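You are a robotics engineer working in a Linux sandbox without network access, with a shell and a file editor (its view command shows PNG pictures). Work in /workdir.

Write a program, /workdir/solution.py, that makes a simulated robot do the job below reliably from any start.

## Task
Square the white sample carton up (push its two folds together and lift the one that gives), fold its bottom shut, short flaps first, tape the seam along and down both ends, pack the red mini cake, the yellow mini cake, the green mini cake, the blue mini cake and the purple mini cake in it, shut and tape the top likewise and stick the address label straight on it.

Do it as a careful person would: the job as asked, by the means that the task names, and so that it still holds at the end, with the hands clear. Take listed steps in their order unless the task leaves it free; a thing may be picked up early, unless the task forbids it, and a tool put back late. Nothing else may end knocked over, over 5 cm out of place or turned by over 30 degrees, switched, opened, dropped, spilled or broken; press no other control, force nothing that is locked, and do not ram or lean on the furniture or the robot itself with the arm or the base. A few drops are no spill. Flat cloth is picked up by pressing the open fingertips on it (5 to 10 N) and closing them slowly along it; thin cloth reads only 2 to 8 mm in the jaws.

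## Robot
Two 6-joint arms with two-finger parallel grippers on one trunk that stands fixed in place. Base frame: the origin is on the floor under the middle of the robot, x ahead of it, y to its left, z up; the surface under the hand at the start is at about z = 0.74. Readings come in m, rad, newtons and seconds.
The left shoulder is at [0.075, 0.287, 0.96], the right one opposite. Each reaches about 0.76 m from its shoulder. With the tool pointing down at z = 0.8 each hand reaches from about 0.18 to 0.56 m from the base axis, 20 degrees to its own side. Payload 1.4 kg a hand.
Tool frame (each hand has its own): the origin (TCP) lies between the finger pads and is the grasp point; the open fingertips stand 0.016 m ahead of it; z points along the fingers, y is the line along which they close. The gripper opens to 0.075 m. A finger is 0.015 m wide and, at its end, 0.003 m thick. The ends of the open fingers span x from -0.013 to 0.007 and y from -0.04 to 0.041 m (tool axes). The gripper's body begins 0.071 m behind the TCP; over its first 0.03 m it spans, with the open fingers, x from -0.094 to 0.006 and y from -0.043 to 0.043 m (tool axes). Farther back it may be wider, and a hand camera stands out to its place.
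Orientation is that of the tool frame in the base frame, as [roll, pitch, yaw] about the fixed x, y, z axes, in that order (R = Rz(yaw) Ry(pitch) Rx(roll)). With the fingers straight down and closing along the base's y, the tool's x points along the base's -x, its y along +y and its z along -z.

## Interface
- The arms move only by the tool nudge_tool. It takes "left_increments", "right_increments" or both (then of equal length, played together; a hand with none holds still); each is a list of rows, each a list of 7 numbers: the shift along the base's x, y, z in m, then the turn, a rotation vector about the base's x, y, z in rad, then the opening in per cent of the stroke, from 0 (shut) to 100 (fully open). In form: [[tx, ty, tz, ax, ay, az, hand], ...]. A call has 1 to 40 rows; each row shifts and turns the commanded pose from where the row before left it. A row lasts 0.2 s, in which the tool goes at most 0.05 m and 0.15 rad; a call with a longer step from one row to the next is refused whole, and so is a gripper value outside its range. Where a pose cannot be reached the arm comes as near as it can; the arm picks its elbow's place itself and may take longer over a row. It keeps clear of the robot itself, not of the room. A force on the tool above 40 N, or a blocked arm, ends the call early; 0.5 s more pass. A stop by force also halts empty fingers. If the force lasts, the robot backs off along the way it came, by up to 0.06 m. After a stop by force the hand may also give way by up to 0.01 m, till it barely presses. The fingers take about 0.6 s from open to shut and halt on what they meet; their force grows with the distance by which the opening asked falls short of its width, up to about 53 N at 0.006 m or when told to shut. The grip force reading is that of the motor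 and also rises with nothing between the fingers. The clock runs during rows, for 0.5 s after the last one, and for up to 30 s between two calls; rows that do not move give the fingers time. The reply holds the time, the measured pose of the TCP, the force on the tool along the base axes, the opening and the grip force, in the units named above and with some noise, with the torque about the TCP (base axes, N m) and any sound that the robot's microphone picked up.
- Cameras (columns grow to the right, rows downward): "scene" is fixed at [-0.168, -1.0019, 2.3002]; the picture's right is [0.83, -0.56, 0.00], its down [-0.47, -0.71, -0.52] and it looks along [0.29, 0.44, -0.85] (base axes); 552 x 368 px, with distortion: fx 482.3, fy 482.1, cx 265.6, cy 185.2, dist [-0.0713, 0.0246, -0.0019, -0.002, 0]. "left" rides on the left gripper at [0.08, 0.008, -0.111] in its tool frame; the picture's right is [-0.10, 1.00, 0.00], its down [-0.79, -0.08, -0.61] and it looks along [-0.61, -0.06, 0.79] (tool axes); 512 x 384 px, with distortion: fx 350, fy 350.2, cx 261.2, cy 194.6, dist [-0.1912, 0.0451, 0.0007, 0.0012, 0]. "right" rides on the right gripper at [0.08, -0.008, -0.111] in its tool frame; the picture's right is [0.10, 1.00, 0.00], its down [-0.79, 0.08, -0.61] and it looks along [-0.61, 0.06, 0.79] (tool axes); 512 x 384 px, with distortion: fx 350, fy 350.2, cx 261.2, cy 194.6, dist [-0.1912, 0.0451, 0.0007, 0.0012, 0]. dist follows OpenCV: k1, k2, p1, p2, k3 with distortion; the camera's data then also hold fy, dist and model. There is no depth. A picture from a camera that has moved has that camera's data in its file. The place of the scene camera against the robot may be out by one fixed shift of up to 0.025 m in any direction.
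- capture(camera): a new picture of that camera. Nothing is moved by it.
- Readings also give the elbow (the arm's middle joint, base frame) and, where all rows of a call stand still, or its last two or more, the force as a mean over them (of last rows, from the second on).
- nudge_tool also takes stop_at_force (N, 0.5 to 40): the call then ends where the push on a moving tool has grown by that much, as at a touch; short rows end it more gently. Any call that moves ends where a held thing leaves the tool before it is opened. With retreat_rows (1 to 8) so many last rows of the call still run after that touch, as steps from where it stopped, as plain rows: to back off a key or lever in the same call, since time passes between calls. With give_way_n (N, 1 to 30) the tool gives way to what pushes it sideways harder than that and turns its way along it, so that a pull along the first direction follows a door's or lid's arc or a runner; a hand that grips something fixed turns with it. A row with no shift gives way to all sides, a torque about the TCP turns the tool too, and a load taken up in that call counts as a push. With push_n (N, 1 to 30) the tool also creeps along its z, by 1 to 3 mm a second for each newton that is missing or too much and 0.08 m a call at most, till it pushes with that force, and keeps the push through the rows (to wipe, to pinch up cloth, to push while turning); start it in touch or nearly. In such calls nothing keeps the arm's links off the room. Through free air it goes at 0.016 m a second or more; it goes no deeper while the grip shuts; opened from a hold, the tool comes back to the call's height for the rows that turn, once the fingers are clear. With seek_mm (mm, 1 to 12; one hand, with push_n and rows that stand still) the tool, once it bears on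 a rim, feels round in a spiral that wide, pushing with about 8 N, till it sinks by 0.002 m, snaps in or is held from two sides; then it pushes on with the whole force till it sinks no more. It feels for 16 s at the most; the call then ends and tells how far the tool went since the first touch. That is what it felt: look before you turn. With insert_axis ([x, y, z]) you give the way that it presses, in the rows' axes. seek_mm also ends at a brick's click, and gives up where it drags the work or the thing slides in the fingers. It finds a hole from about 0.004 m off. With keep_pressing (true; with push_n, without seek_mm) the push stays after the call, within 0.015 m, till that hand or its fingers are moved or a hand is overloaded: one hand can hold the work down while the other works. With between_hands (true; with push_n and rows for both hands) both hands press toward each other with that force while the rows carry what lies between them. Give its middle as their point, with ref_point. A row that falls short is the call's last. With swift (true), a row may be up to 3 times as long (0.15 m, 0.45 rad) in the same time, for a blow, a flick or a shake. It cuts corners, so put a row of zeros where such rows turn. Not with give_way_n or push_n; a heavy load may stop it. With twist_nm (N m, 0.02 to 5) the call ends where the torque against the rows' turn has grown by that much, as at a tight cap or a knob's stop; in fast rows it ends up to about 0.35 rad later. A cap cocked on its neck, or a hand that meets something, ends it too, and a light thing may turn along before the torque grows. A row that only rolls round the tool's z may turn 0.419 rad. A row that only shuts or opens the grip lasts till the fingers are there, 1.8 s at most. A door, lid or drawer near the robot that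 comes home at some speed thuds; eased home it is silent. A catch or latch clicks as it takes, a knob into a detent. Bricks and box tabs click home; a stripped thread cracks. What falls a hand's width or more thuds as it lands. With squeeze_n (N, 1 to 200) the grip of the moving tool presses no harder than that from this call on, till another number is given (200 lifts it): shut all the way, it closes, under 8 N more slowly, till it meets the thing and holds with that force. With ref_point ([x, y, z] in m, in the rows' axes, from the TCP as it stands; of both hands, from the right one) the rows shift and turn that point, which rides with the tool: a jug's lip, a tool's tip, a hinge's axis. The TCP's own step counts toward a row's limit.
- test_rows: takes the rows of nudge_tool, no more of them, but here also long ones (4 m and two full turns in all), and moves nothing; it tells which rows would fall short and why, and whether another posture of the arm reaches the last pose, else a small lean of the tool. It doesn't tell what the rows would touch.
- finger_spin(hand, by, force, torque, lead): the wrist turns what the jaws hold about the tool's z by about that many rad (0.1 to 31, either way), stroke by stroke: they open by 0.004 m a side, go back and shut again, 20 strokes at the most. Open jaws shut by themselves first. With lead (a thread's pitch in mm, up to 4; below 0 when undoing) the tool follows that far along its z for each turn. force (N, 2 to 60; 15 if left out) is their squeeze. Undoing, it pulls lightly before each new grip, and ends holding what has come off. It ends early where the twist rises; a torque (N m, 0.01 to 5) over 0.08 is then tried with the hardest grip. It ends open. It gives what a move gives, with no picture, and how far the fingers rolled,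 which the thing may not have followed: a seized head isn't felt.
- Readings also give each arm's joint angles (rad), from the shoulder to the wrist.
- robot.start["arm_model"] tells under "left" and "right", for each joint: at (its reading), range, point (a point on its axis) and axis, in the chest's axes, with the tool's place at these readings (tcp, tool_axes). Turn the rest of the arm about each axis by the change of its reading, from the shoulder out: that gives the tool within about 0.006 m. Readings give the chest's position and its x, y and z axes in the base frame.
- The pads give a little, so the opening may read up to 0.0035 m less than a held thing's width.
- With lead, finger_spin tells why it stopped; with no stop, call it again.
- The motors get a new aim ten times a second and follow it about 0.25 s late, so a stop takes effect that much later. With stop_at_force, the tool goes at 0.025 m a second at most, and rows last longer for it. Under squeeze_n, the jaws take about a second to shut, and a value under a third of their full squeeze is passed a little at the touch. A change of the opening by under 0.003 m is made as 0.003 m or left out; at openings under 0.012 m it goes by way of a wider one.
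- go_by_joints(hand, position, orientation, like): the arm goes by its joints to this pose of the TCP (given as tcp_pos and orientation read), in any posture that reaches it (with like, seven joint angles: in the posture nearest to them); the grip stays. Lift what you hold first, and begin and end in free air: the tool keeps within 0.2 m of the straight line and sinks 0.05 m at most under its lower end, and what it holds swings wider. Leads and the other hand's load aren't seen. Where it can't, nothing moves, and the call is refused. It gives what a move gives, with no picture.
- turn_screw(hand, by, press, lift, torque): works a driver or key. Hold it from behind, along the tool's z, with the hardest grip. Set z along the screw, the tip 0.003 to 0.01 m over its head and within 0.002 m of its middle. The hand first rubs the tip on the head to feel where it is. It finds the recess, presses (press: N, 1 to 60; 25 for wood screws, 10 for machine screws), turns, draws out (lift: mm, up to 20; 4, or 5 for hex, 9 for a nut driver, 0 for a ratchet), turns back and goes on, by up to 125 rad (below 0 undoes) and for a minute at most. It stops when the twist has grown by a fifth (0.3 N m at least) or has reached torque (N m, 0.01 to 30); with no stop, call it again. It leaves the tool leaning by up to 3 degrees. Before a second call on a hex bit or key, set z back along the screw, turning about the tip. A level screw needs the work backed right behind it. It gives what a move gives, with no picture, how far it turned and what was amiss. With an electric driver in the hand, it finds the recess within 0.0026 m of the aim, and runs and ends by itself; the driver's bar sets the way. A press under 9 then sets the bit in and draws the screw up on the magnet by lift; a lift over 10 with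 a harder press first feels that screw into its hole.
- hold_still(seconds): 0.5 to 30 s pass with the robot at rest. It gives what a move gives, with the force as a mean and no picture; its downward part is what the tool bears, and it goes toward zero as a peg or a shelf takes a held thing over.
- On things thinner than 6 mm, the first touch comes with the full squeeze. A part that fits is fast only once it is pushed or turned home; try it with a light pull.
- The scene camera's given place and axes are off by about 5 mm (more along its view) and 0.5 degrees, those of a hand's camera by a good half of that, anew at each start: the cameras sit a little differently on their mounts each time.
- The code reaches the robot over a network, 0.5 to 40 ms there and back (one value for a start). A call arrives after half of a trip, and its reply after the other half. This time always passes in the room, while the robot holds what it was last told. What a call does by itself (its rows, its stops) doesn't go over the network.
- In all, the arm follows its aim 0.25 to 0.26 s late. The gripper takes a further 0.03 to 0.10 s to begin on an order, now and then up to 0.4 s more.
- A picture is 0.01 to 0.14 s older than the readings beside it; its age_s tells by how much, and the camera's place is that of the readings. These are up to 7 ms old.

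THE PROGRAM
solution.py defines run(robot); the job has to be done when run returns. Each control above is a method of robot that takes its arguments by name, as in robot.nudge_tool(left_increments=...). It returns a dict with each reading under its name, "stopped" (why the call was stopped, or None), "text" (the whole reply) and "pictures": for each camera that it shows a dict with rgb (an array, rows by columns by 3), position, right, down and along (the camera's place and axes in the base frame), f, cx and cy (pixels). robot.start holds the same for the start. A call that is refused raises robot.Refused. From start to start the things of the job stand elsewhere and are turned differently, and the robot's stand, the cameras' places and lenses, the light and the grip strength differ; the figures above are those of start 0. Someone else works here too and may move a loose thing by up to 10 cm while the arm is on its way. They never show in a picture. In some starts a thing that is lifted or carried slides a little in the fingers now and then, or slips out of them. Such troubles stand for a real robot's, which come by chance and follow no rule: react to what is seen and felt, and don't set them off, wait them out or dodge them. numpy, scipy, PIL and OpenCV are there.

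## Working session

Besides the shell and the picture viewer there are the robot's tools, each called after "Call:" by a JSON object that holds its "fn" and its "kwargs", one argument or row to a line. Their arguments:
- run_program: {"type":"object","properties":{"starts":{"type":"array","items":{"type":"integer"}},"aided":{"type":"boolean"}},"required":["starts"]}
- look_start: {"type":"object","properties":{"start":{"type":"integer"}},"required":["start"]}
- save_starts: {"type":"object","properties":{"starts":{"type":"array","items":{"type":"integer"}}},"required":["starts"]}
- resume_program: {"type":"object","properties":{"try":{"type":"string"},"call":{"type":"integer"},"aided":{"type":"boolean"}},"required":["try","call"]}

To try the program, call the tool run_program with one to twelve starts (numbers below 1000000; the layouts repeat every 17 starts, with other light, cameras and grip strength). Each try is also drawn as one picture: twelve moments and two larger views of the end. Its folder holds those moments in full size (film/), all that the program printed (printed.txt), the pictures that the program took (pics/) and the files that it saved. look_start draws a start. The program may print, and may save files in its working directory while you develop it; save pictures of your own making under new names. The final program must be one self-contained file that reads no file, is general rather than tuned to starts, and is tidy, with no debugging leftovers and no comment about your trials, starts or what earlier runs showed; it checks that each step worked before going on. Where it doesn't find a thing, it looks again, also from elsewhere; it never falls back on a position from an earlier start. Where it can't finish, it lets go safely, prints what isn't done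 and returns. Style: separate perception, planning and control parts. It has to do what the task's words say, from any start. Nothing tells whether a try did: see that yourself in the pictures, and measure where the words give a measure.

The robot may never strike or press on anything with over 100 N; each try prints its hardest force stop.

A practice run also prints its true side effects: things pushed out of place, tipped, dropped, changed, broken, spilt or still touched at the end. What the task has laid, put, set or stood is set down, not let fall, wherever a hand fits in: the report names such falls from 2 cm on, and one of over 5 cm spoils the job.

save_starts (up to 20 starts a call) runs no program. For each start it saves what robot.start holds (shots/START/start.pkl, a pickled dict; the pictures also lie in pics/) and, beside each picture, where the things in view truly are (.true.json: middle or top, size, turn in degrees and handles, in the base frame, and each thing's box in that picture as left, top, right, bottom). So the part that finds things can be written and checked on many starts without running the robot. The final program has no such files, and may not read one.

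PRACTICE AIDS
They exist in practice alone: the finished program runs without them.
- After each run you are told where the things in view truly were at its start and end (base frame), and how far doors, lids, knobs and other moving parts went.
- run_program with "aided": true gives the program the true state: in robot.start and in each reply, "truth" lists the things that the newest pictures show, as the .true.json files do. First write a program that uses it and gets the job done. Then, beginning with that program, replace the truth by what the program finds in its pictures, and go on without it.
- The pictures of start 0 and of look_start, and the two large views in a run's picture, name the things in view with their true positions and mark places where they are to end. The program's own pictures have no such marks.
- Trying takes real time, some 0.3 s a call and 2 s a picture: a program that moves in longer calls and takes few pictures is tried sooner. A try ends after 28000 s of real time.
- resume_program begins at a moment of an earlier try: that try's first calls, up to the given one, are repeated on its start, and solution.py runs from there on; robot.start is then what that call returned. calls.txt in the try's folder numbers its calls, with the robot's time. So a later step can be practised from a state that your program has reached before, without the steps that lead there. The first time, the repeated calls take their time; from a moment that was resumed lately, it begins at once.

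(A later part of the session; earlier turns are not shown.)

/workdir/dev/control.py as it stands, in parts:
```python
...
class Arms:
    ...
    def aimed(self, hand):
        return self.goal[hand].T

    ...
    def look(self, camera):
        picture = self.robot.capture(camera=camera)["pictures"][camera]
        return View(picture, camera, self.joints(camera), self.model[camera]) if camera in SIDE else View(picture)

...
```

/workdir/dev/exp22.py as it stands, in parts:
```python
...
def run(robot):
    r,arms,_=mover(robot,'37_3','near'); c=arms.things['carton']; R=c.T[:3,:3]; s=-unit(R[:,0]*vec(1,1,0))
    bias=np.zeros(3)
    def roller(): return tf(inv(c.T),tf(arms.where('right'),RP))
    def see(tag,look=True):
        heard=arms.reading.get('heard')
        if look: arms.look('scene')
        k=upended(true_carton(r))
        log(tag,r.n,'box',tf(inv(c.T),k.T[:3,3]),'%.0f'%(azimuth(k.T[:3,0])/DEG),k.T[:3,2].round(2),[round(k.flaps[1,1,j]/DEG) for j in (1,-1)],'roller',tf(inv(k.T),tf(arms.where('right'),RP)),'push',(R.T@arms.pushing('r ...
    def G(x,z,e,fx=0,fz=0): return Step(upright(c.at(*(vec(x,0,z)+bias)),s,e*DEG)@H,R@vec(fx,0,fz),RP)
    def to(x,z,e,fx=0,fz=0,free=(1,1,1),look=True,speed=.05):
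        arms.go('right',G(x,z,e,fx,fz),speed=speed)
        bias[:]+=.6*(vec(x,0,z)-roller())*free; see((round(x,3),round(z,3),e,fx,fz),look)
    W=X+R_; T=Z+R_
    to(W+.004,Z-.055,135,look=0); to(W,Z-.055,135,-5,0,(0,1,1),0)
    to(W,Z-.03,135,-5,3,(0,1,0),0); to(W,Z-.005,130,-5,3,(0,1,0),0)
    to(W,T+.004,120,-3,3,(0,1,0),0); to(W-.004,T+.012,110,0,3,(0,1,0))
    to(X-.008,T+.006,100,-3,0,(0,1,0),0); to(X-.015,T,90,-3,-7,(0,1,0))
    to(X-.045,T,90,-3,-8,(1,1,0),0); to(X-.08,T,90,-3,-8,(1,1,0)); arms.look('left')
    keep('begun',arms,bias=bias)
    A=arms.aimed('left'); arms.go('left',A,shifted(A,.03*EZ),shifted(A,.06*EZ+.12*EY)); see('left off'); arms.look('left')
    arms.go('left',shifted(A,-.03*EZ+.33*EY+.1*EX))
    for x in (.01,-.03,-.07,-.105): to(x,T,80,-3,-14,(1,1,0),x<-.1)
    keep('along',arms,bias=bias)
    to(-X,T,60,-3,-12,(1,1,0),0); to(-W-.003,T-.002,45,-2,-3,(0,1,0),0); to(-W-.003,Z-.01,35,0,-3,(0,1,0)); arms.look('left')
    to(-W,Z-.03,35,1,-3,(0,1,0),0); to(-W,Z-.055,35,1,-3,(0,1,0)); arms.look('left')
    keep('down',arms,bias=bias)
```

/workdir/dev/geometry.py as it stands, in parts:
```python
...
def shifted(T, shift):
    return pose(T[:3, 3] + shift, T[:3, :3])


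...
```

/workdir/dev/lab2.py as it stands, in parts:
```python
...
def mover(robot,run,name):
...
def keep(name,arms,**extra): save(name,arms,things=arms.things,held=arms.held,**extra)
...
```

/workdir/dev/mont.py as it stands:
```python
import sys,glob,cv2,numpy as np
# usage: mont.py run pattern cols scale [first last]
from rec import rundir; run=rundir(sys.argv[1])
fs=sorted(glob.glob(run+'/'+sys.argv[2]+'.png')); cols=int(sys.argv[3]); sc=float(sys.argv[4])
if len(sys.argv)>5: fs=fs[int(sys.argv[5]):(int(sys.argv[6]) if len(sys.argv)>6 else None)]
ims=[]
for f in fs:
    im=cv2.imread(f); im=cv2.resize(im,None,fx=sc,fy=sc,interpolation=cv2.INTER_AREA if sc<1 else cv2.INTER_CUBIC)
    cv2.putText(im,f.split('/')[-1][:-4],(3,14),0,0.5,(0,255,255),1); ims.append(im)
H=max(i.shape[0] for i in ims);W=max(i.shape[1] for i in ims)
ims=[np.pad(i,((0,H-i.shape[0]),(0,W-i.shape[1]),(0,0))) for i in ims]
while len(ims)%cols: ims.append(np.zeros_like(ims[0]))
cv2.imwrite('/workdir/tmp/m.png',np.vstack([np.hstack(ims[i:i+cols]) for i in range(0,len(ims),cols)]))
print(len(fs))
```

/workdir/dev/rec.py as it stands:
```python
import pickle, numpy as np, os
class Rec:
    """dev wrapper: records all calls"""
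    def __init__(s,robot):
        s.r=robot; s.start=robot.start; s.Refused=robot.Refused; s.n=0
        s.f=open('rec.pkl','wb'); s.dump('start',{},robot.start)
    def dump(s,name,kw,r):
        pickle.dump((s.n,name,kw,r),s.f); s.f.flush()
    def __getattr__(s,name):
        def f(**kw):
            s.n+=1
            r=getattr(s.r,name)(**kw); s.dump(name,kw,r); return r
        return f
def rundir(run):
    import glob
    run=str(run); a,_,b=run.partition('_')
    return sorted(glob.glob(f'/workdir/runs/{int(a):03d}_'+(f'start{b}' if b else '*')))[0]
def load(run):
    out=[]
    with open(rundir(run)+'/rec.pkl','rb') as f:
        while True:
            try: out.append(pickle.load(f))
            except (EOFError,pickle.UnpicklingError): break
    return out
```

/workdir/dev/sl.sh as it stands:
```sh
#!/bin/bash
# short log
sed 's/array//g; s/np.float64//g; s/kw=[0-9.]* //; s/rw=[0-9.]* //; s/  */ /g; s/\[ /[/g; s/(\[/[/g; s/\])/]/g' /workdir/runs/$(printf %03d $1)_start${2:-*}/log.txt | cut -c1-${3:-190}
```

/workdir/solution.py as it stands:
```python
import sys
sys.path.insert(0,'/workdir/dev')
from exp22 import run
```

Call:
{"fn": "resume_program", "kwargs": {
  "try": "037_start3",
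  "call": 268,
  "aided": true
}}

```text
start 3: the program ran to its end; ended at 347 s after 32 calls; force stops 0; side effects: so gun is still touched; picture: runs/038_start3/film.png
truly, at the start (base frame, m): white sample carton middle [0.372, -0.214, 0.742], turned -88.0 degrees; mini cake middle [0.294, 0.19, 0.76], turned 18.0 degrees; white sample carton inside top [0.327, -0.216, 0.828], turned -88.0 degrees; mini cake middle [0.327, 0.031, 0.76], turned -106.0 degrees; mini cake middle [0.42, -0.016, 0.76], turned -171.0 degrees; mini cake middle [0.541, -0.087, 0.76], turned 9.0 degrees; mini cake middle [0.376, 0.221, 0.76], turned -108.0 degrees; address label middle [0.537, 0.071, 0.815], turned -88.0 degrees; white sample carton left bottom flap middle [0.28, -0.183, 0.749], turned to 0.0 degrees (shut 90.0, open 0.0); white sample carton left wall middle [0.37, -0.179, 0.749], turned to 2.0 degrees (shut 90.0, open 0.0); white sample carton front bottom flap middle [0.278, -0.218, 0.742], turned to 0.0 degrees (shut 90.0, open 0.0); white sample carton left top flap middle [0.46, -0.175, 0.749], turned to 0.0 degrees (shut 90.0, open 0.0); white sample carton front top flap middle [0.465, -0.21, 0.742], turned to 0.0 degrees (shut 90.0, open 0.0); white sample carton back bottom flap middle [0.285, -0.388, 0.752], turned to 0.0 degrees (shut 90.0, open 0.0); white sample carton back wall middle [0.379, -0.384, 0.752], turned to 178.0 degrees (shut 90.0, open 0.0); white sample carton right bottom flap middle [0.29, -0.423, 0.745], turned to -0.0 degrees (shut 90.0, open 0.0)
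truly, at the end (base frame, m): white sample carton middle [0.37, -0.339, 0.876], turned -64.0 degrees; mini cake middle [0.294, 0.19, 0.76], turned 18.0 degrees; white sample carton inside top [0.448, -0.302, 0.921], turned -64.0 degrees; mini cake middle [0.327, 0.031, 0.76], turned -106.0 degrees; mini cake middle [0.42, -0.014, 0.76], turned -170.0 degrees; mini cake middle [0.541, -0.087, 0.76], turned 9.0 degrees; mini cake middle [0.376, 0.221, 0.76], turned -108.0 degrees; address label middle [0.537, 0.071, 0.815], turned -88.0 degrees; red tape gun middle [0.382, -0.087, 0.986], turned -84.0 degrees; label feeder middle [0.563, 0.072, 0.777], turned -88.0 degrees; white sample carton left wall middle [0.396, -0.195, 0.876], turned to 87.7 degrees (shut 90.0, open 0.0); white sample carton left top flap middle [0.396, -0.196, 0.787], turned to 1.1 degrees (shut 90.0, open 0.0); white sample carton back bottom flap middle [0.49, -0.288, 0.927], turned to 90.3 degrees (shut 90.0, open 0.0); white sample carton front bottom flap middle [0.408, -0.321, 0.927], turned to 90.3 degrees (shut 90.0, open 0.0); white sample carton back wall middle [0.528, -0.269, 0.876], turned to 92.3 degrees (shut 90.0, open 0.0); white sample carton back top flap middle [0.528, -0.27, 0.783], turned to 0.9 degrees (shut 90.0, open 0.0)
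truly, parts that move: white sample carton left bottom flap turns from 90 (shut) to 0 (open) degrees: 0 at the start, 0 to 91.4 on the way, 91.4 at the end; white sample carton left wall turns from 90 (shut) to 0 (open) degrees: 2 at the start, 2 to 87.7 on the way, 87.7 at the end; white sample carton front bottom flap turns from 90 (shut) to 0 (open) degrees: 0 at the start, 0 to 90.3 on the way, 90.3 at the end; white sample carton left top flap turns from 90 (shut) to 0 (open) degrees: 0 at the start, 0 to 1.1 on the way, 1.1 at the end; white sample carton front top flap turns from 90 (shut) to 0 (open) degrees: 0 at the start, 0 to 1.7 on the way, 1 at the end; white sample carton back bottom flap turns from 90 (shut) to 0 (open) degrees: 0 at the start, 0 to 90.3 on the way, 90.3 at the end; white sample carton back wall turns from 90 (shut) to 0 (open) degrees: 178 at the start, 92.3 to 178 on the way, 92.3 at the end; white sample carton right bottom flap turns from 90 (shut) to 0 (open) degrees: -0 at the start, -0 to 91.6 on the way, 91.3 at the end
ck begun 282
ck along 291
ck down 300
```

```bash
cd /workdir/dev && ./sl.sh 38 3 260 | grep -v TEXT; python mont.py 38_3 'pics/*' 4 .8 -12
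```

```text
(0.14, -0.003, 135, 0, 0) 269 box [-0. -0.001 0. ] -83 [-0. -0. 1.] [90, 90] roller [0.144 -0.003 -0.009] push [-1. 3.5 -0.3] bias [-0.003 0.002 0.003] None
(0.136, -0.003, 135, -5, 0) 270 box [-0.001 0. 0. ] -83 [-0. -0. 1.] [90, 90] roller [0.137 -0.003 -0.002] push [-6.9 5.2 -1.2] bias [-0.003 0.004 0.003] None
(0.136, 0.022, 135, -5, 3) 271 box [-0.008 0.001 0.006] -83 [-0.01 0.05 1. ] [90, 90] roller [0.136 -0.004 0.02 ] push [-6.4 6.2 1.4] bias [-0.003 0.006 0.003] rip
(0.136, 0.047, 130, -5, 3) 272 box [-0.012 0.001 0.009] -83 [-0.01 0.08 1. ] [90, 90] roller [0.136 -0.001 0.044] push [-6.3 4.3 -0.1] bias [-0.003 0.006 0.003] rip
(0.136, 0.068, 120, -3, 3) 273 box [-0.001 0. 0. ] -83 [-0. -0. 1.] [90, 90] roller [0.091 -0.006 0.097] push [-1.6 2.9 -0.8] bias [-0.003 0.009 0.003] None
(0.132, 0.076, 110, 0, 3) 275 box [-0.001 0. 0. ] -83 [-0. -0. 1.] [90, 90] roller [0.126 0.012 0.088] push [-0.5 1.6 -0.6] bias [-0.003 0.002 0.003] None
(0.115, 0.07, 100, -3, 0) 276 box [-0.001 0. 0. ] -83 [-0. -0. 1.] [90, 90] roller [0.079 -0.01 0.075] push [-0.8 1.3 -1.7] bias [-0.003 0.008 0.003] None
(0.108, 0.064, 90, -3, -7) 278 box [-0.001 0.001 0. ] -83 [-0. -0. 1.] [90, 90] roller [0.063 -0.014 0.063] push [-0.9 2.5 -10.3] bias [-0.003 0.016 0.003] rip
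(0.079, 0.064, 90, -3, -8) 279 box [-0.001 0.001 0. ] -83 [-0. -0. 1.] [90, 90] roller [0.045 -0. 0.063] push [-1.1 1.5 -10.1] bias [0.018 0.015 0.003] rip
(0.043, 0.064, 90, -3, -8) 281 box [-0.001 0.001 0. ] -83 [-0. -0. 1.] [90, 90] roller [0.035 0.003 0.063] push [-1.1 0.9 -9.4] bias [0.024 0.013 0.003] rip
ck begun 282
left off 284 box [-0.001 0.001 -0. ] -83 [0. -0. 1.] [90, 90] roller [0.034 0.003 0.064] push [-1.1 0.8 -9.2] bias [0.024 0.013 0.003] None
(0.01, 0.064, 80, -3, -14) 287 box [-0.001 0.001 -0. ] -83 [-0. 0. 1.] [90, 90] roller [0.006 0.005 0.061] push [-0.9 0. -13.5] bias [0.027 0.009 0.003] rip
(-0.03, 0.064, 80, -3, -14) 288 box [-0.001 0.001 -0. ] -83 [0. -0. 1.] [90, 90] roller [-0.027 0.004 0.061] push [-1.1 -0.6 -12.2] bias [0.026 0.006 0.003] rip
(-0.07, 0.064, 80, -3, -14) 289 box [-0.001 0.001 -0. ] -83 [0. -0. 1.] [90, 90] roller [-0.072 0.001 0.061] push [-1. -0.4 -11.8] bias [0.027 0.005 0.003] rip
(-0.105, 0.064, 80, -3, -14) 291 box [-0.001 0.001 0. ] -83 [0. -0. 1.] [90, 90] roller [-0.11 -0. 0.061] push [-0.8 -0.4 -11.4] bias [0.031 0.004 0.003] rip
ck along 291
(-0.123, 0.064, 60, -3, -12) 292 box [-0.05 0.013 0.043] -68 [-0.21 0.55 0.81] [90, 90] roller [-0.123 0.012 0.06 ] push [1.6 -0.4 -0.9] bias [0.067 0.011 0.003] None
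(-0.139, 0.062, 45, -2, -3) 293 box [0.069 0.046 0. ] -65 [0. -0. 1.] [90, 90] roller [-0.176 0.023 0.039] push [-0.5 0.1 1.4] bias [0.067 0.004 0.003] snap
(-0.139, 0.042, 35, 0, -3) 295 box [0.069 0.046 0. ] -65 [0. -0. 1.] [90, 90] roller [-0.163 0.012 0.023] push [-0.2 0.1 0.9] bias [0.067 0.001 0.003] None
(-0.136, 0.022, 35, 1, -3) 297 box [0.069 0.045 0. ] -65 [0. 0. 1.] [90, 90] roller [-0.153 0.001 0.008] push [-0. 0.7 0.9] bias [0.067 0.002 0.003] None
(-0.136, -0.003, 35, 1, -3) 299 box [0.069 0.045 0. ] -65 [0. 0. 1.] [90, 90] roller [-0.152 0.001 -0.017] push [0. 0.4 0.8] bias [0.067 0.002 0.003] None
ck down 300
12
```

View /workdir/tmp/m.png

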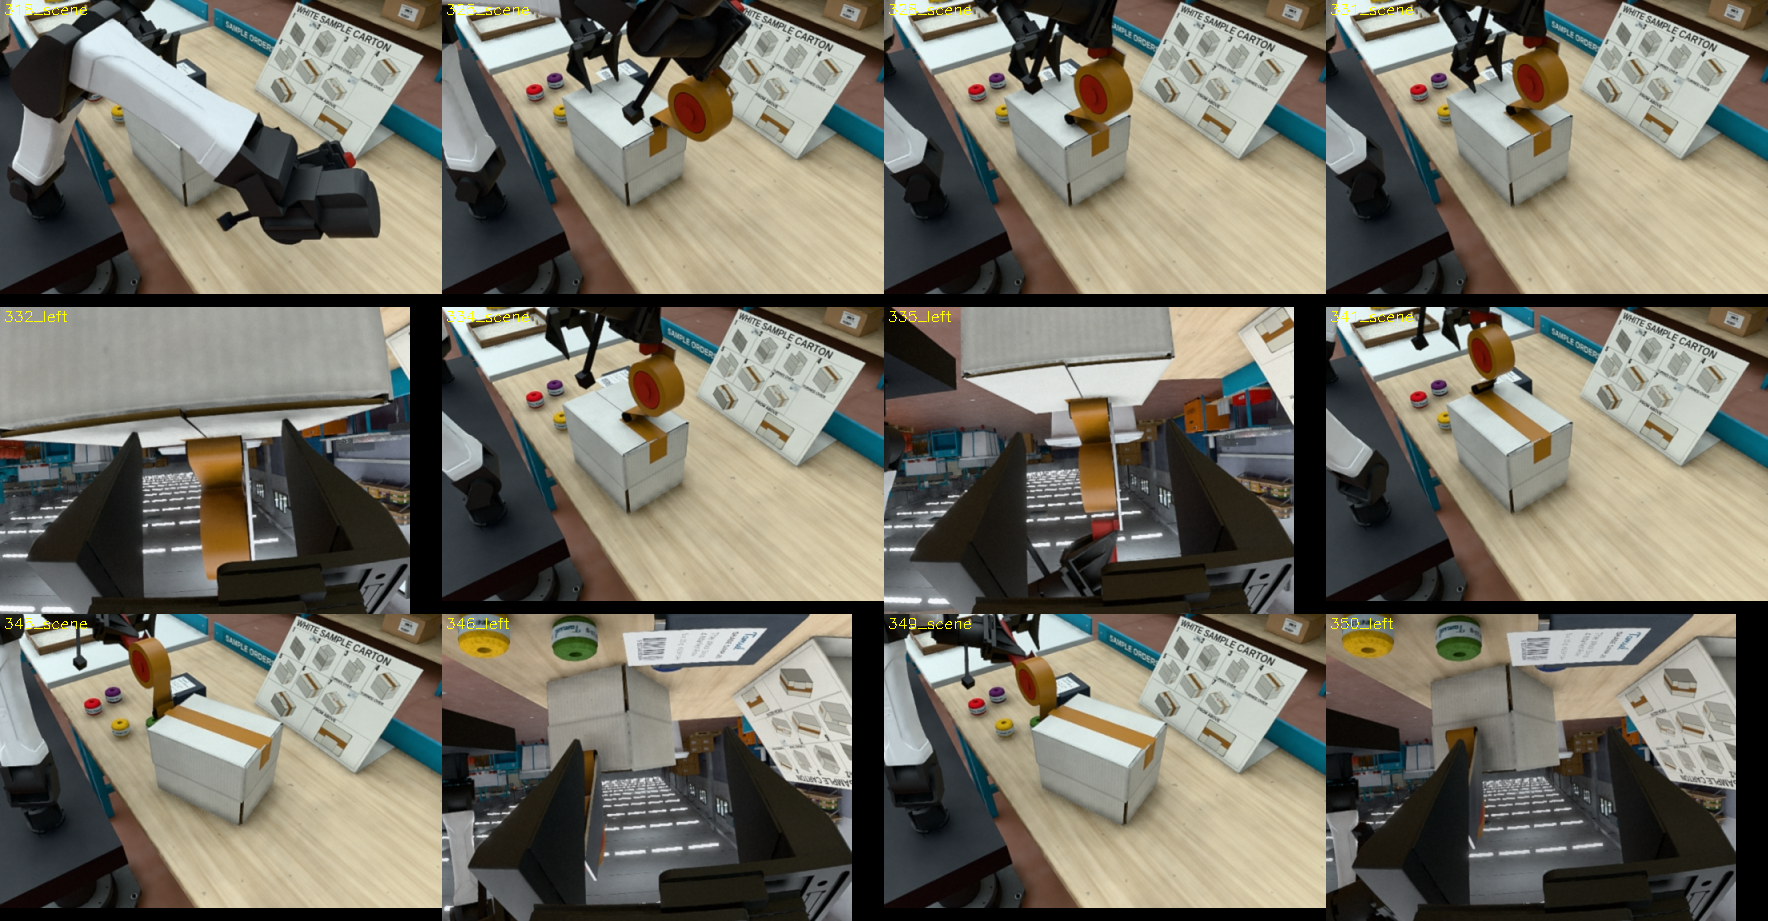

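```bash
cd /workdir
cd dev; python - <<'EOF'
s=open('exp22.py').read()
a=s.index("    to(W+.004"); 
s=s[:a].replace("mover(robot,'37_3','near')","mover(robot,'38_3','along')")+'''    bias[:]=(.004,.004,0)
    to(-.112,T,75,-.5,-2,(1,1,0),0)
    to(-W-.002,T+.002,70,-1,0,look=0); to(-W-.004,T-.003,65,-.5,0,look=0)
    to(-W-.003,Z-.01,60,0,-.5); arms.look('left')
    to(-W-.002,Z-.03,55,0,-.7,look=0); to(-W-.002,Z-.055,52,0,-.7); arms.look('left')
    keep('down',arms,bias=bias)
    to(-W+.008,Z-.055,52,0,-.7,(0,1,1)); arms.look('left')
    for e in (46,40,34,28):
        to(-W+.008,Z-.055,e,0,-.7,(0,1,1),0)
    to(-W+.008,Z-.07,28,0,-.7,(0,1,1),1); arms.look('left')
    to(-W-.03,Z-.07,28,0,0,(0,1,1),0); to(-W-.06,Z+.02,45,0,0,(0,1,1),1); arms.look('left')
    keep('cut',arms,bias=bias)
'''
open('exp23.py','w').write(s)
EOF
time python dry.py exp23 38_3 291; sed -i 's/from exp[0-9]* /from exp23 /' ../solution.py
```

```text
ck down 301
ck cut 315
dry ok, 19 s
real	0m0.565s
user	0m0.622s
sys	0m0.093s
```

Call:
{"fn": "resume_program", "kwargs": {
  "try": "038_start3",
  "call": 291,
  "aided": true
}}

```text
start 3: the program ran to its end; ended at 357 s after 24 calls; force stops 0; side effects: so gun is still touched; picture: runs/039_start3/film.png
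truly, at the start (base frame, m): white sample carton middle [0.372, -0.214, 0.742], turned -88.0 degrees; mini cake middle [0.294, 0.19, 0.76], turned 18.0 degrees; white sample carton inside top [0.327, -0.216, 0.828], turned -88.0 degrees; mini cake middle [0.327, 0.031, 0.76], turned -106.0 degrees; mini cake middle [0.42, -0.016, 0.76], turned -171.0 degrees; mini cake middle [0.541, -0.087, 0.76], turned 9.0 degrees; mini cake middle [0.376, 0.221, 0.76], turned -108.0 degrees; address label middle [0.537, 0.071, 0.815], turned -88.0 degrees; white sample carton left bottom flap middle [0.28, -0.183, 0.749], turned to 0.0 degrees (shut 90.0, open 0.0); white sample carton left wall middle [0.37, -0.179, 0.749], turned to 2.0 degrees (shut 90.0, open 0.0); white sample carton front bottom flap middle [0.278, -0.218, 0.742], turned to 0.0 degrees (shut 90.0, open 0.0); white sample carton left top flap middle [0.46, -0.175, 0.749], turned to 0.0 degrees (shut 90.0, open 0.0); white sample carton front top flap middle [0.465, -0.21, 0.742], turned to 0.0 degrees (shut 90.0, open 0.0); white sample carton back bottom flap middle [0.285, -0.388, 0.752], turned to 0.0 degrees (shut 90.0, open 0.0); white sample carton back wall middle [0.379, -0.384, 0.752], turned to 178.0 degrees (shut 90.0, open 0.0); white sample carton right bottom flap middle [0.29, -0.423, 0.745], turned to -0.0 degrees (shut 90.0, open 0.0)
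truly, at the end (base frame, m): white sample carton middle [0.31, -0.266, 0.876], turned -81.0 degrees; mini cake middle [0.294, 0.19, 0.76], turned 18.0 degrees; white sample carton inside top [0.396, -0.253, 0.921], turned -81.0 degrees; mini cake middle [0.327, 0.031, 0.76], turned -106.0 degrees; mini cake middle [0.42, -0.014, 0.76], turned -170.0 degrees; mini cake middle [0.541, -0.087, 0.76], turned 9.0 degrees; mini cake middle [0.376, 0.221, 0.76], turned -108.0 degrees; address label middle [0.537, 0.071, 0.815], turned -88.0 degrees; red tape gun middle [0.368, 0.014, 1.045], turned -85.0 degrees; label feeder middle [0.563, 0.072, 0.777], turned -88.0 degrees; white sample carton left wall middle [0.379, -0.136, 0.876], turned to 87.7 degrees (shut 90.0, open 0.0); white sample carton left top flap middle [0.379, -0.137, 0.787], turned to 1.1 degrees (shut 90.0, open 0.0); white sample carton front bottom flap middle [0.353, -0.26, 0.927], turned to 90.3 degrees (shut 90.0, open 0.0); white sample carton back bottom flap middle [0.44, -0.253, 0.927], turned to 90.3 degrees (shut 90.0, open 0.0); white sample carton back wall middle [0.483, -0.247, 0.876], turned to 92.3 degrees (shut 90.0, open 0.0); white sample carton right bottom flap middle [0.41, -0.334, 0.922], turned to 91.5 degrees (shut 90.0, open 0.0)
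truly, parts that move: white sample carton left bottom flap turns from 90 (shut) to 0 (open) degrees: 0 at the start, 0 to 91.4 on the way, 91.4 at the end; white sample carton left wall turns from 90 (shut) to 0 (open) degrees: 2 at the start, 2 to 87.7 on the way, 87.7 at the end; white sample carton front bottom flap turns from 90 (shut) to 0 (open) degrees: 0 at the start, 0 to 90.3 on the way, 90.3 at the end; white sample carton left top flap turns from 90 (shut) to 0 (open) degrees: 0 at the start, 0 to 1.1 on the way, 1.1 at the end; white sample carton front top flap turns from 90 (shut) to 0 (open) degrees: 0 at the start, 0 to 1.7 on the way, 0.2 at the end; white sample carton back bottom flap turns from 90 (shut) to 0 (open) degrees: 0 at the start, 0 to 90.3 on the way, 90.3 at the end; white sample carton back wall turns from 90 (shut) to 0 (open) degrees: 178 at the start, 92.3 to 178 on the way, 92.3 at the end; white sample carton right bottom flap turns from 90 (shut) to 0 (open) degrees: -0 at the start, -0 to 91.6 on the way, 91.5 at the end
ck down 301
ck cut 315
```

```bash
cd /workdir/dev && ./sl.sh 39 3 260 | grep -v TEXT; python mont.py 39_3 'pics/*left' 3 1 -5
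```

```text
(-0.112, 0.064, 75, -0.5, -2) 292 box [-0.001 0.001 -0. ] -83 [0. -0. 1.] [90, 90] roller [-0.114 0.007 0.065] push [-0. -1.1 -0.9] bias [0.006 -0.001 0. ] None
(-0.138, 0.066, 70, -1, 0) 293 box [-0.001 0.001 -0. ] -83 [0. -0. 1.] [90, 90] roller [-0.143 -0.003 0.062] push [-0. -0.4 1.3] bias [0.01 0.001 0.002] None
(-0.14, 0.061, 65, -0.5, 0) 294 box [-0.001 0.001 -0. ] -83 [0. -0. 1.] [90, 90] roller [-0.134 -0.003 0.059] push [-0.1 -0.5 1.8] bias [0.007 0.002 0.004] None
(-0.139, 0.042, 60, 0, -0.5) 296 box [0. 0.001 -0. ] -83 [0. -0. 1.] [90, 90] roller [-0.136 -0.001 0.044] push [0.4 0.3 0.4] bias [0.005 0.002 0.003] None
(-0.138, 0.022, 55, 0, -0.7) 298 box [0.001 0.001 -0. ] -83 [0.01 -0. 1. ] [90, 90] roller [-0.136 0. 0.025] push [0.5 0.2 -0.6] bias [0.004 0.002 0.001] snap
(-0.138, -0.003, 52, 0, -0.7) 300 box [0.002 0.004 -0. ] -83 [0.01 -0. 1. ] [90, 90] roller [-0.136 0.004 0.024] push [2.4 2.4 -7.1] bias [0.002 -0.003 -0.015] None
ck down 301
(-0.128, -0.003, 52, 0, -0.7) 303 box [0.002 0.006 -0. ] -83 [0.01 -0. 1. ] [90, 90] roller [-0.136 0.008 0.023] push [3.7 2.5 -11.7] bias [0.002 -0.011 -0.031] None
(-0.128, -0.003, 46, 0, -0.7) 305 box [0.016 -0.002 0. ] -83 [0. -0. 1.] [90, 90] roller [-0.14 -0.007 -0.037] push [0.1 -0.7 -1.2] bias [0.002 -0.005 -0.011] rip, snap
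(-0.128, -0.003, 40, 0, -0.7) 306 box [0.016 -0.002 0. ] -83 [0. -0. 1.] [90, 90] roller [-0.144 -0.006 -0.022] push [-0.4 0.3 1.2] bias [0.002 0.001 0.001] None
(-0.128, -0.003, 34, 0, -0.7) 307 box [0.016 -0.002 0. ] -83 [0. -0. 1.] [90, 90] roller [-0.143 0. -0.012] push [-0.6 0.3 1.4] bias [0.002 0.002 0.007] None
(-0.128, -0.003, 28, 0, -0.7) 308 box [0.016 -0.002 0. ] -83 [0. -0. 1.] [90, 90] roller [-0.143 0.003 -0.008] push [-0.9 0.3 1.5] bias [0.002 0.002 0.01 ] None
(-0.128, -0.018, 28, 0, -0.7) 310 box [0.016 -0.002 0. ] -83 [0. -0. 1.] [90, 90] roller [-0.146 0.005 -0.017] push [-0.5 0. 1.1] bias [0.002 0.001 0.009] None
(-0.166, -0.018, 28, 0, 0) 312 box [0.016 -0.001 0. ] -83 [0. 0. 1.] [90, 90] roller [-0.177 0.002 -0.013] push [-0.8 -0.2 1.2] bias [0.002 0.002 0.006] None
(-0.196, 0.072, 45, 0, 0) 314 box [0.016 -0.001 0. ] -83 [0.01 -0. 1. ] [90, 90] roller [-0.196 0.002 0.04 ] push [0.8 -0.7 -3.6] bias [0.002 0.003 0.025] None
ck cut 315
5
```

View /workdir/tmp/m.png

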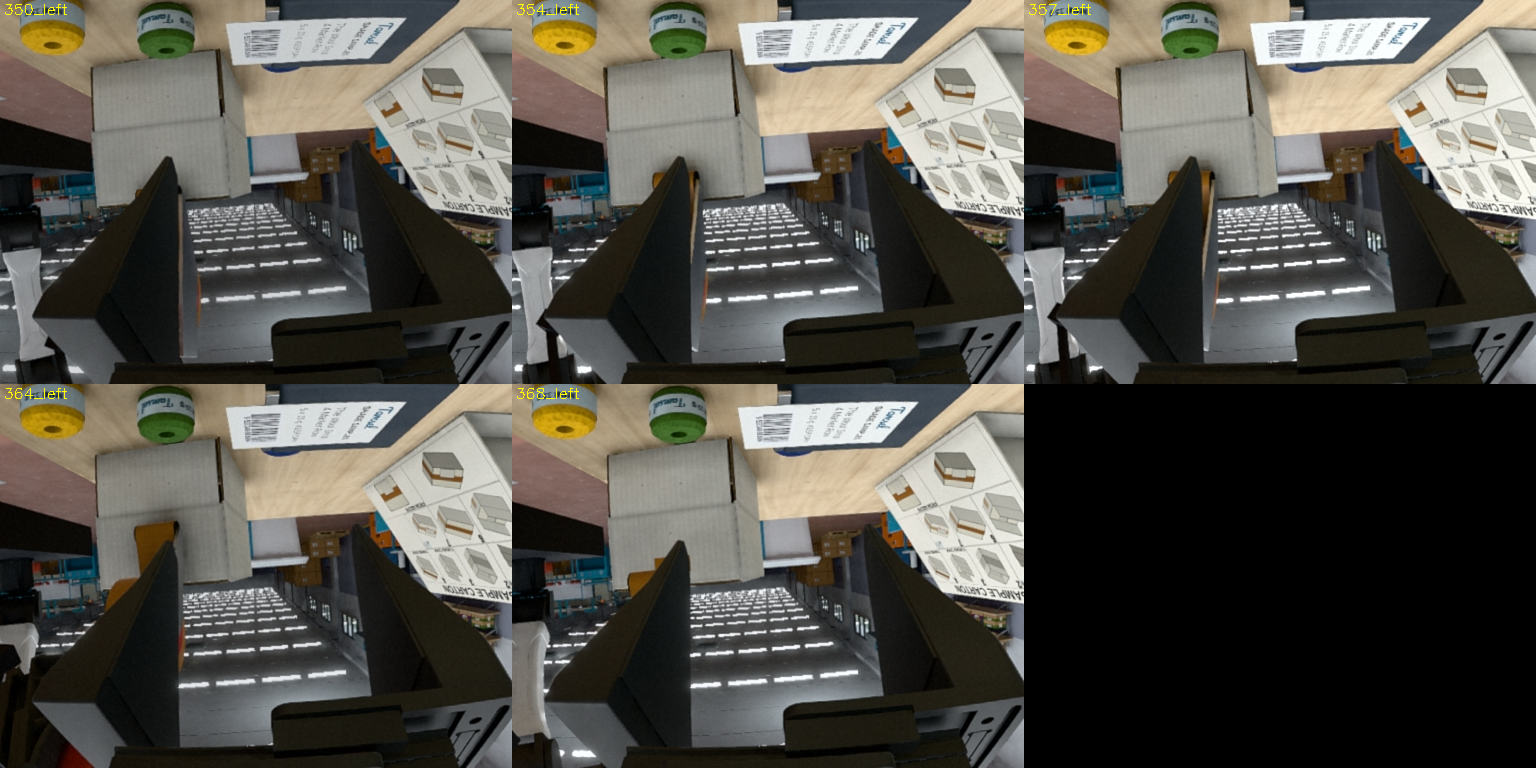

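```bash
cd /workdir
cd dev; python - <<'EOF'
s=open('exp22.py').read()
a=s.index("    to(W+.004"); 
s=s[:a].replace("mover(robot,'37_3','near')","mover(robot,'38_3','along')")+'''    bias[:]=(.004,.004,0); views=[]
    arms.go('left',shifted(arms.aimed('left'),-.085*EX+.02*EY))
    to(-.108,T,70,-.5,-4,(1,1,0),0); to(-.112,T,45,-.5,-2,(1,1,0),0)
    to(-W-.002,T+.002,35,-.5,0,look=0); to(-W-.003,T-.006,30,-.5,0,look=0)
    to(-W-.001,Z-.01,28,0,-.5,look=0); arms.look('left')
    to(-W,Z-.03,28,0,-.7,look=0); to(-W,Z-.05,28,0,-.7,look=0); to(-W,Z-.066,28,0,-.7); arms.look('left')
    keep('down',arms,bias=bias)
    for e in (40,46,52,58):
        to(-W,Z-.066,e,0,-.7,(0,1,1),0)
        if 'snap' in str(arms.reading.get('heard')): break
    arms.look('left')
    to(-W-.03,Z-.066,40,0,0,(0,1,1),0); arms.look('left')
    arms.go('left',shifted(arms.aimed('left'),.05*EY-.02*EZ))
    to(-W-.04,Z+.04,70,0,0,(0,0,0),0); to(0,Z+.08,100,0,0,(0,0,0),1)
    arms.go('left',shifted(arms.aimed('left'),-.2*EY)); arms.look('left')
    keep('cut',arms,bias=bias)
'''
open('exp23.py','w').write(s)
EOF
time python dry.py exp23 38_3 291
```

```text
ck down 303
ck cut 316
dry ok, 34 s
real	0m0.603s
user	0m0.676s
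sys	0m0.073s
```

Call:
{"fn": "resume_program", "kwargs": {
  "try": "038_start3",
  "call": 291,
  "aided": true
}}

```text
start 3: the program ran to its end; ended at 372 s after 25 calls; force stops 0; side effects: so gun is still touched; picture: runs/040_start3/film.png
truly, at the start (base frame, m): white sample carton middle [0.372, -0.214, 0.742], turned -88.0 degrees; mini cake middle [0.294, 0.19, 0.76], turned 18.0 degrees; white sample carton inside top [0.327, -0.216, 0.828], turned -88.0 degrees; mini cake middle [0.327, 0.031, 0.76], turned -106.0 degrees; mini cake middle [0.42, -0.016, 0.76], turned -171.0 degrees; mini cake middle [0.541, -0.087, 0.76], turned 9.0 degrees; mini cake middle [0.376, 0.221, 0.76], turned -108.0 degrees; address label middle [0.537, 0.071, 0.815], turned -88.0 degrees; white sample carton left bottom flap middle [0.28, -0.183, 0.749], turned to 0.0 degrees (shut 90.0, open 0.0); white sample carton left wall middle [0.37, -0.179, 0.749], turned to 2.0 degrees (shut 90.0, open 0.0); white sample carton front bottom flap middle [0.278, -0.218, 0.742], turned to 0.0 degrees (shut 90.0, open 0.0); white sample carton left top flap middle [0.46, -0.175, 0.749], turned to 0.0 degrees (shut 90.0, open 0.0); white sample carton front top flap middle [0.465, -0.21, 0.742], turned to 0.0 degrees (shut 90.0, open 0.0); white sample carton back bottom flap middle [0.285, -0.388, 0.752], turned to 0.0 degrees (shut 90.0, open 0.0); white sample carton back wall middle [0.379, -0.384, 0.752], turned to 178.0 degrees (shut 90.0, open 0.0); white sample carton right bottom flap middle [0.29, -0.423, 0.745], turned to -0.0 degrees (shut 90.0, open 0.0)
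truly, at the end (base frame, m): white sample carton middle [0.311, -0.265, 0.876], turned -81.0 degrees; mini cake middle [0.294, 0.19, 0.76], turned 18.0 degrees; white sample carton inside top [0.396, -0.252, 0.921], turned -81.0 degrees; mini cake middle [0.327, 0.031, 0.76], turned -106.0 degrees; mini cake middle [0.42, -0.014, 0.76], turned -170.0 degrees; mini cake middle [0.541, -0.087, 0.76], turned 9.0 degrees; mini cake middle [0.376, 0.221, 0.76], turned -108.0 degrees; address label middle [0.537, 0.071, 0.815], turned -88.0 degrees; red tape gun middle [0.409, -0.321, 1.14], turned 94.0 degrees; white sample carton left wall middle [0.379, -0.135, 0.876], turned to 87.7 degrees (shut 90.0, open 0.0); label feeder middle [0.563, 0.072, 0.777], turned -88.0 degrees; white sample carton left top flap middle [0.379, -0.136, 0.787], turned to 1.1 degrees (shut 90.0, open 0.0); white sample carton left bottom flap middle [0.384, -0.178, 0.922], turned to 91.3 degrees (shut 90.0, open 0.0); white sample carton right bottom flap middle [0.41, -0.333, 0.922], turned to 91.5 degrees (shut 90.0, open 0.0); white sample carton back bottom flap middle [0.441, -0.252, 0.927], turned to 90.3 degrees (shut 90.0, open 0.0); white sample carton front bottom flap middle [0.353, -0.259, 0.927], turned to 90.3 degrees (shut 90.0, open 0.0)
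truly, parts that move: white sample carton left bottom flap turns from 90 (shut) to 0 (open) degrees: 0 at the start, 0 to 91.4 on the way, 91.3 at the end; white sample carton left wall turns from 90 (shut) to 0 (open) degrees: 2 at the start, 2 to 87.7 on the way, 87.7 at the end; white sample carton front bottom flap turns from 90 (shut) to 0 (open) degrees: 0 at the start, 0 to 90.3 on the way, 90.3 at the end; white sample carton left top flap turns from 90 (shut) to 0 (open) degrees: 0 at the start, 0 to 1.1 on the way, 1.1 at the end; white sample carton front top flap turns from 90 (shut) to 0 (open) degrees: 0 at the start, 0 to 0 on the way, 0 at the end; white sample carton back bottom flap turns from 90 (shut) to 0 (open) degrees: 0 at the start, 0 to 90.3 on the way, 90.3 at the end; white sample carton back wall turns from 90 (shut) to 0 (open) degrees: 178 at the start, 92.3 to 178 on the way, 92.3 at the end; white sample carton right bottom flap turns from 90 (shut) to 0 (open) degrees: -0 at the start, -0 to 91.6 on the way, 91.5 at the end
ck down 303
ck cut 316
```

```bash
cd /workdir/dev && ./sl.sh 40 3 260 | grep -v 'TEXT.*heard'; python mont.py 40_3 'pics/*left' 3 1 -5
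```

```text
(-0.108, 0.064, 70, -0.5, -4) 293 box [-0.001 0.001 -0. ] -84 [0. 0. 1.] [90, 90] roller [-0.116 0.008 0.065] push [0.2 -1.1 -2.7] bias [0.009 -0.001 0. ] None
(-0.112, 0.064, 45, -0.5, -2) 294 box [-0.001 -0.001 -0. ] -84 [0. -0. 1.] [90, 90] roller [-0.105 -0.001 0.064] push [-0.2 -0.2 -1.8] bias [0.005 -0.001 0. ] rip
(-0.138, 0.066, 35, -0.5, 0) 295 box [-0.001 -0.001 -0. ] -84 [0. -0. 1.] [90, 90] roller [-0.133 -0.002 0.06 ] push [-0.9 -0.2 1.5] bias [0.003 0.001 0.004] None
(-0.139, 0.058, 30, -0.5, 0) 296 box [-0. -0.001 0. ] -84 [0. 0. 1.] [90, 90] roller [-0.137 -0.002 0.054] push [-1.1 0.9 1.9] bias [0.003 0.002 0.006] None
(-0.137, 0.042, 28, 0, -0.5) 297 box [0.001 -0.001 0. ] -84 [0. 0. 1.] [90, 90] roller [-0.139 0.001 0.04 ] push [-0.6 0.6 1.6] bias [0.004 0.002 0.008] None
(-0.136, 0.022, 28, 0, -0.7) 299 box [0.001 -0. -0. ] -83 [0.01 -0. 1. ] [90, 90] roller [-0.138 0.001 0.019] push [-0.5 0.6 1.4] bias [0.005 0.002 0.01 ] None
(-0.136, 0.002, 28, 0, -0.7) 300 box [0.002 -0.001 0. ] -84 [0. -0. 1.] [90, 90] roller [-0.139 0.001 0. ] push [-0.4 0.3 1.4] bias [0.006 0.001 0.011] None
(-0.136, -0.014, 28, 0, -0.7) 302 box [0.002 -0. 0. ] -84 [0. 0. 1.] [90, 90] roller [-0.139 -0. -0.013] push [-0.2 0.7 1.2] bias [0.007 0.001 0.01 ] None
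ck down 303
(-0.136, -0.014, 40, 0, -0.7) 304 box [0.004 -0.001 0. ] -83 [0.01 -0. 1. ] [90, 90] roller [-0.136 0.001 -0.015] push [-0.4 -0.2 0.7] bias [0.007 0.002 0.011] None
(-0.136, -0.014, 46, 0, -0.7) 305 box [0.004 -0. 0. ] -83 [0.01 -0. 1. ] [90, 90] roller [-0.136 0.001 -0.012] push [-0.5 -0.7 1. ] bias [0.007 0.001 0.01 ] None
(-0.136, -0.014, 52, 0, -0.7) 306 box [0.005 -0. -0. ] -83 [0.01 -0. 1. ] [90, 90] roller [-0.139 0.002 -0.011] push [-0.1 -0.5 0.6] bias [0.007 0.001 0.009] None
(-0.136, -0.014, 58, 0, -0.7) 307 box [0.014 -0. 0. ] -82 [0.01 -0. 1. ] [90, 90] roller [-0.145 0.003 -0.011] push [-0.2 -0.7 0.4] bias [0.007 0.001 0.007] None
(-0.166, -0.014, 40, 0, 0) 309 box [0.015 -0.001 0. ] -83 [0. 0. 1.] [90, 90] roller [-0.172 -0. -0.011] push [-0.4 0.1 1.3] bias [0.007 0.002 0.005] None
(-0.176, 0.092, 70, 0, 0) 312 box [0.015 -0. -0. ] -82 [0. 0. 1.] [90, 90] roller [-0.181 0.004 0.092] push [-0.3 -0.8 1.3] bias [0.007 0.002 0.005] None
(0, 0.132, 100, 0, 0) 314 box [0.015 0. -0. ] -82 [-0. -0. 1.] [90, 90] roller [-0.006 0.001 0.134] push [0. -0.3 0.3] bias [0.007 0.002 0.005] snap
ck cut 316
5
```

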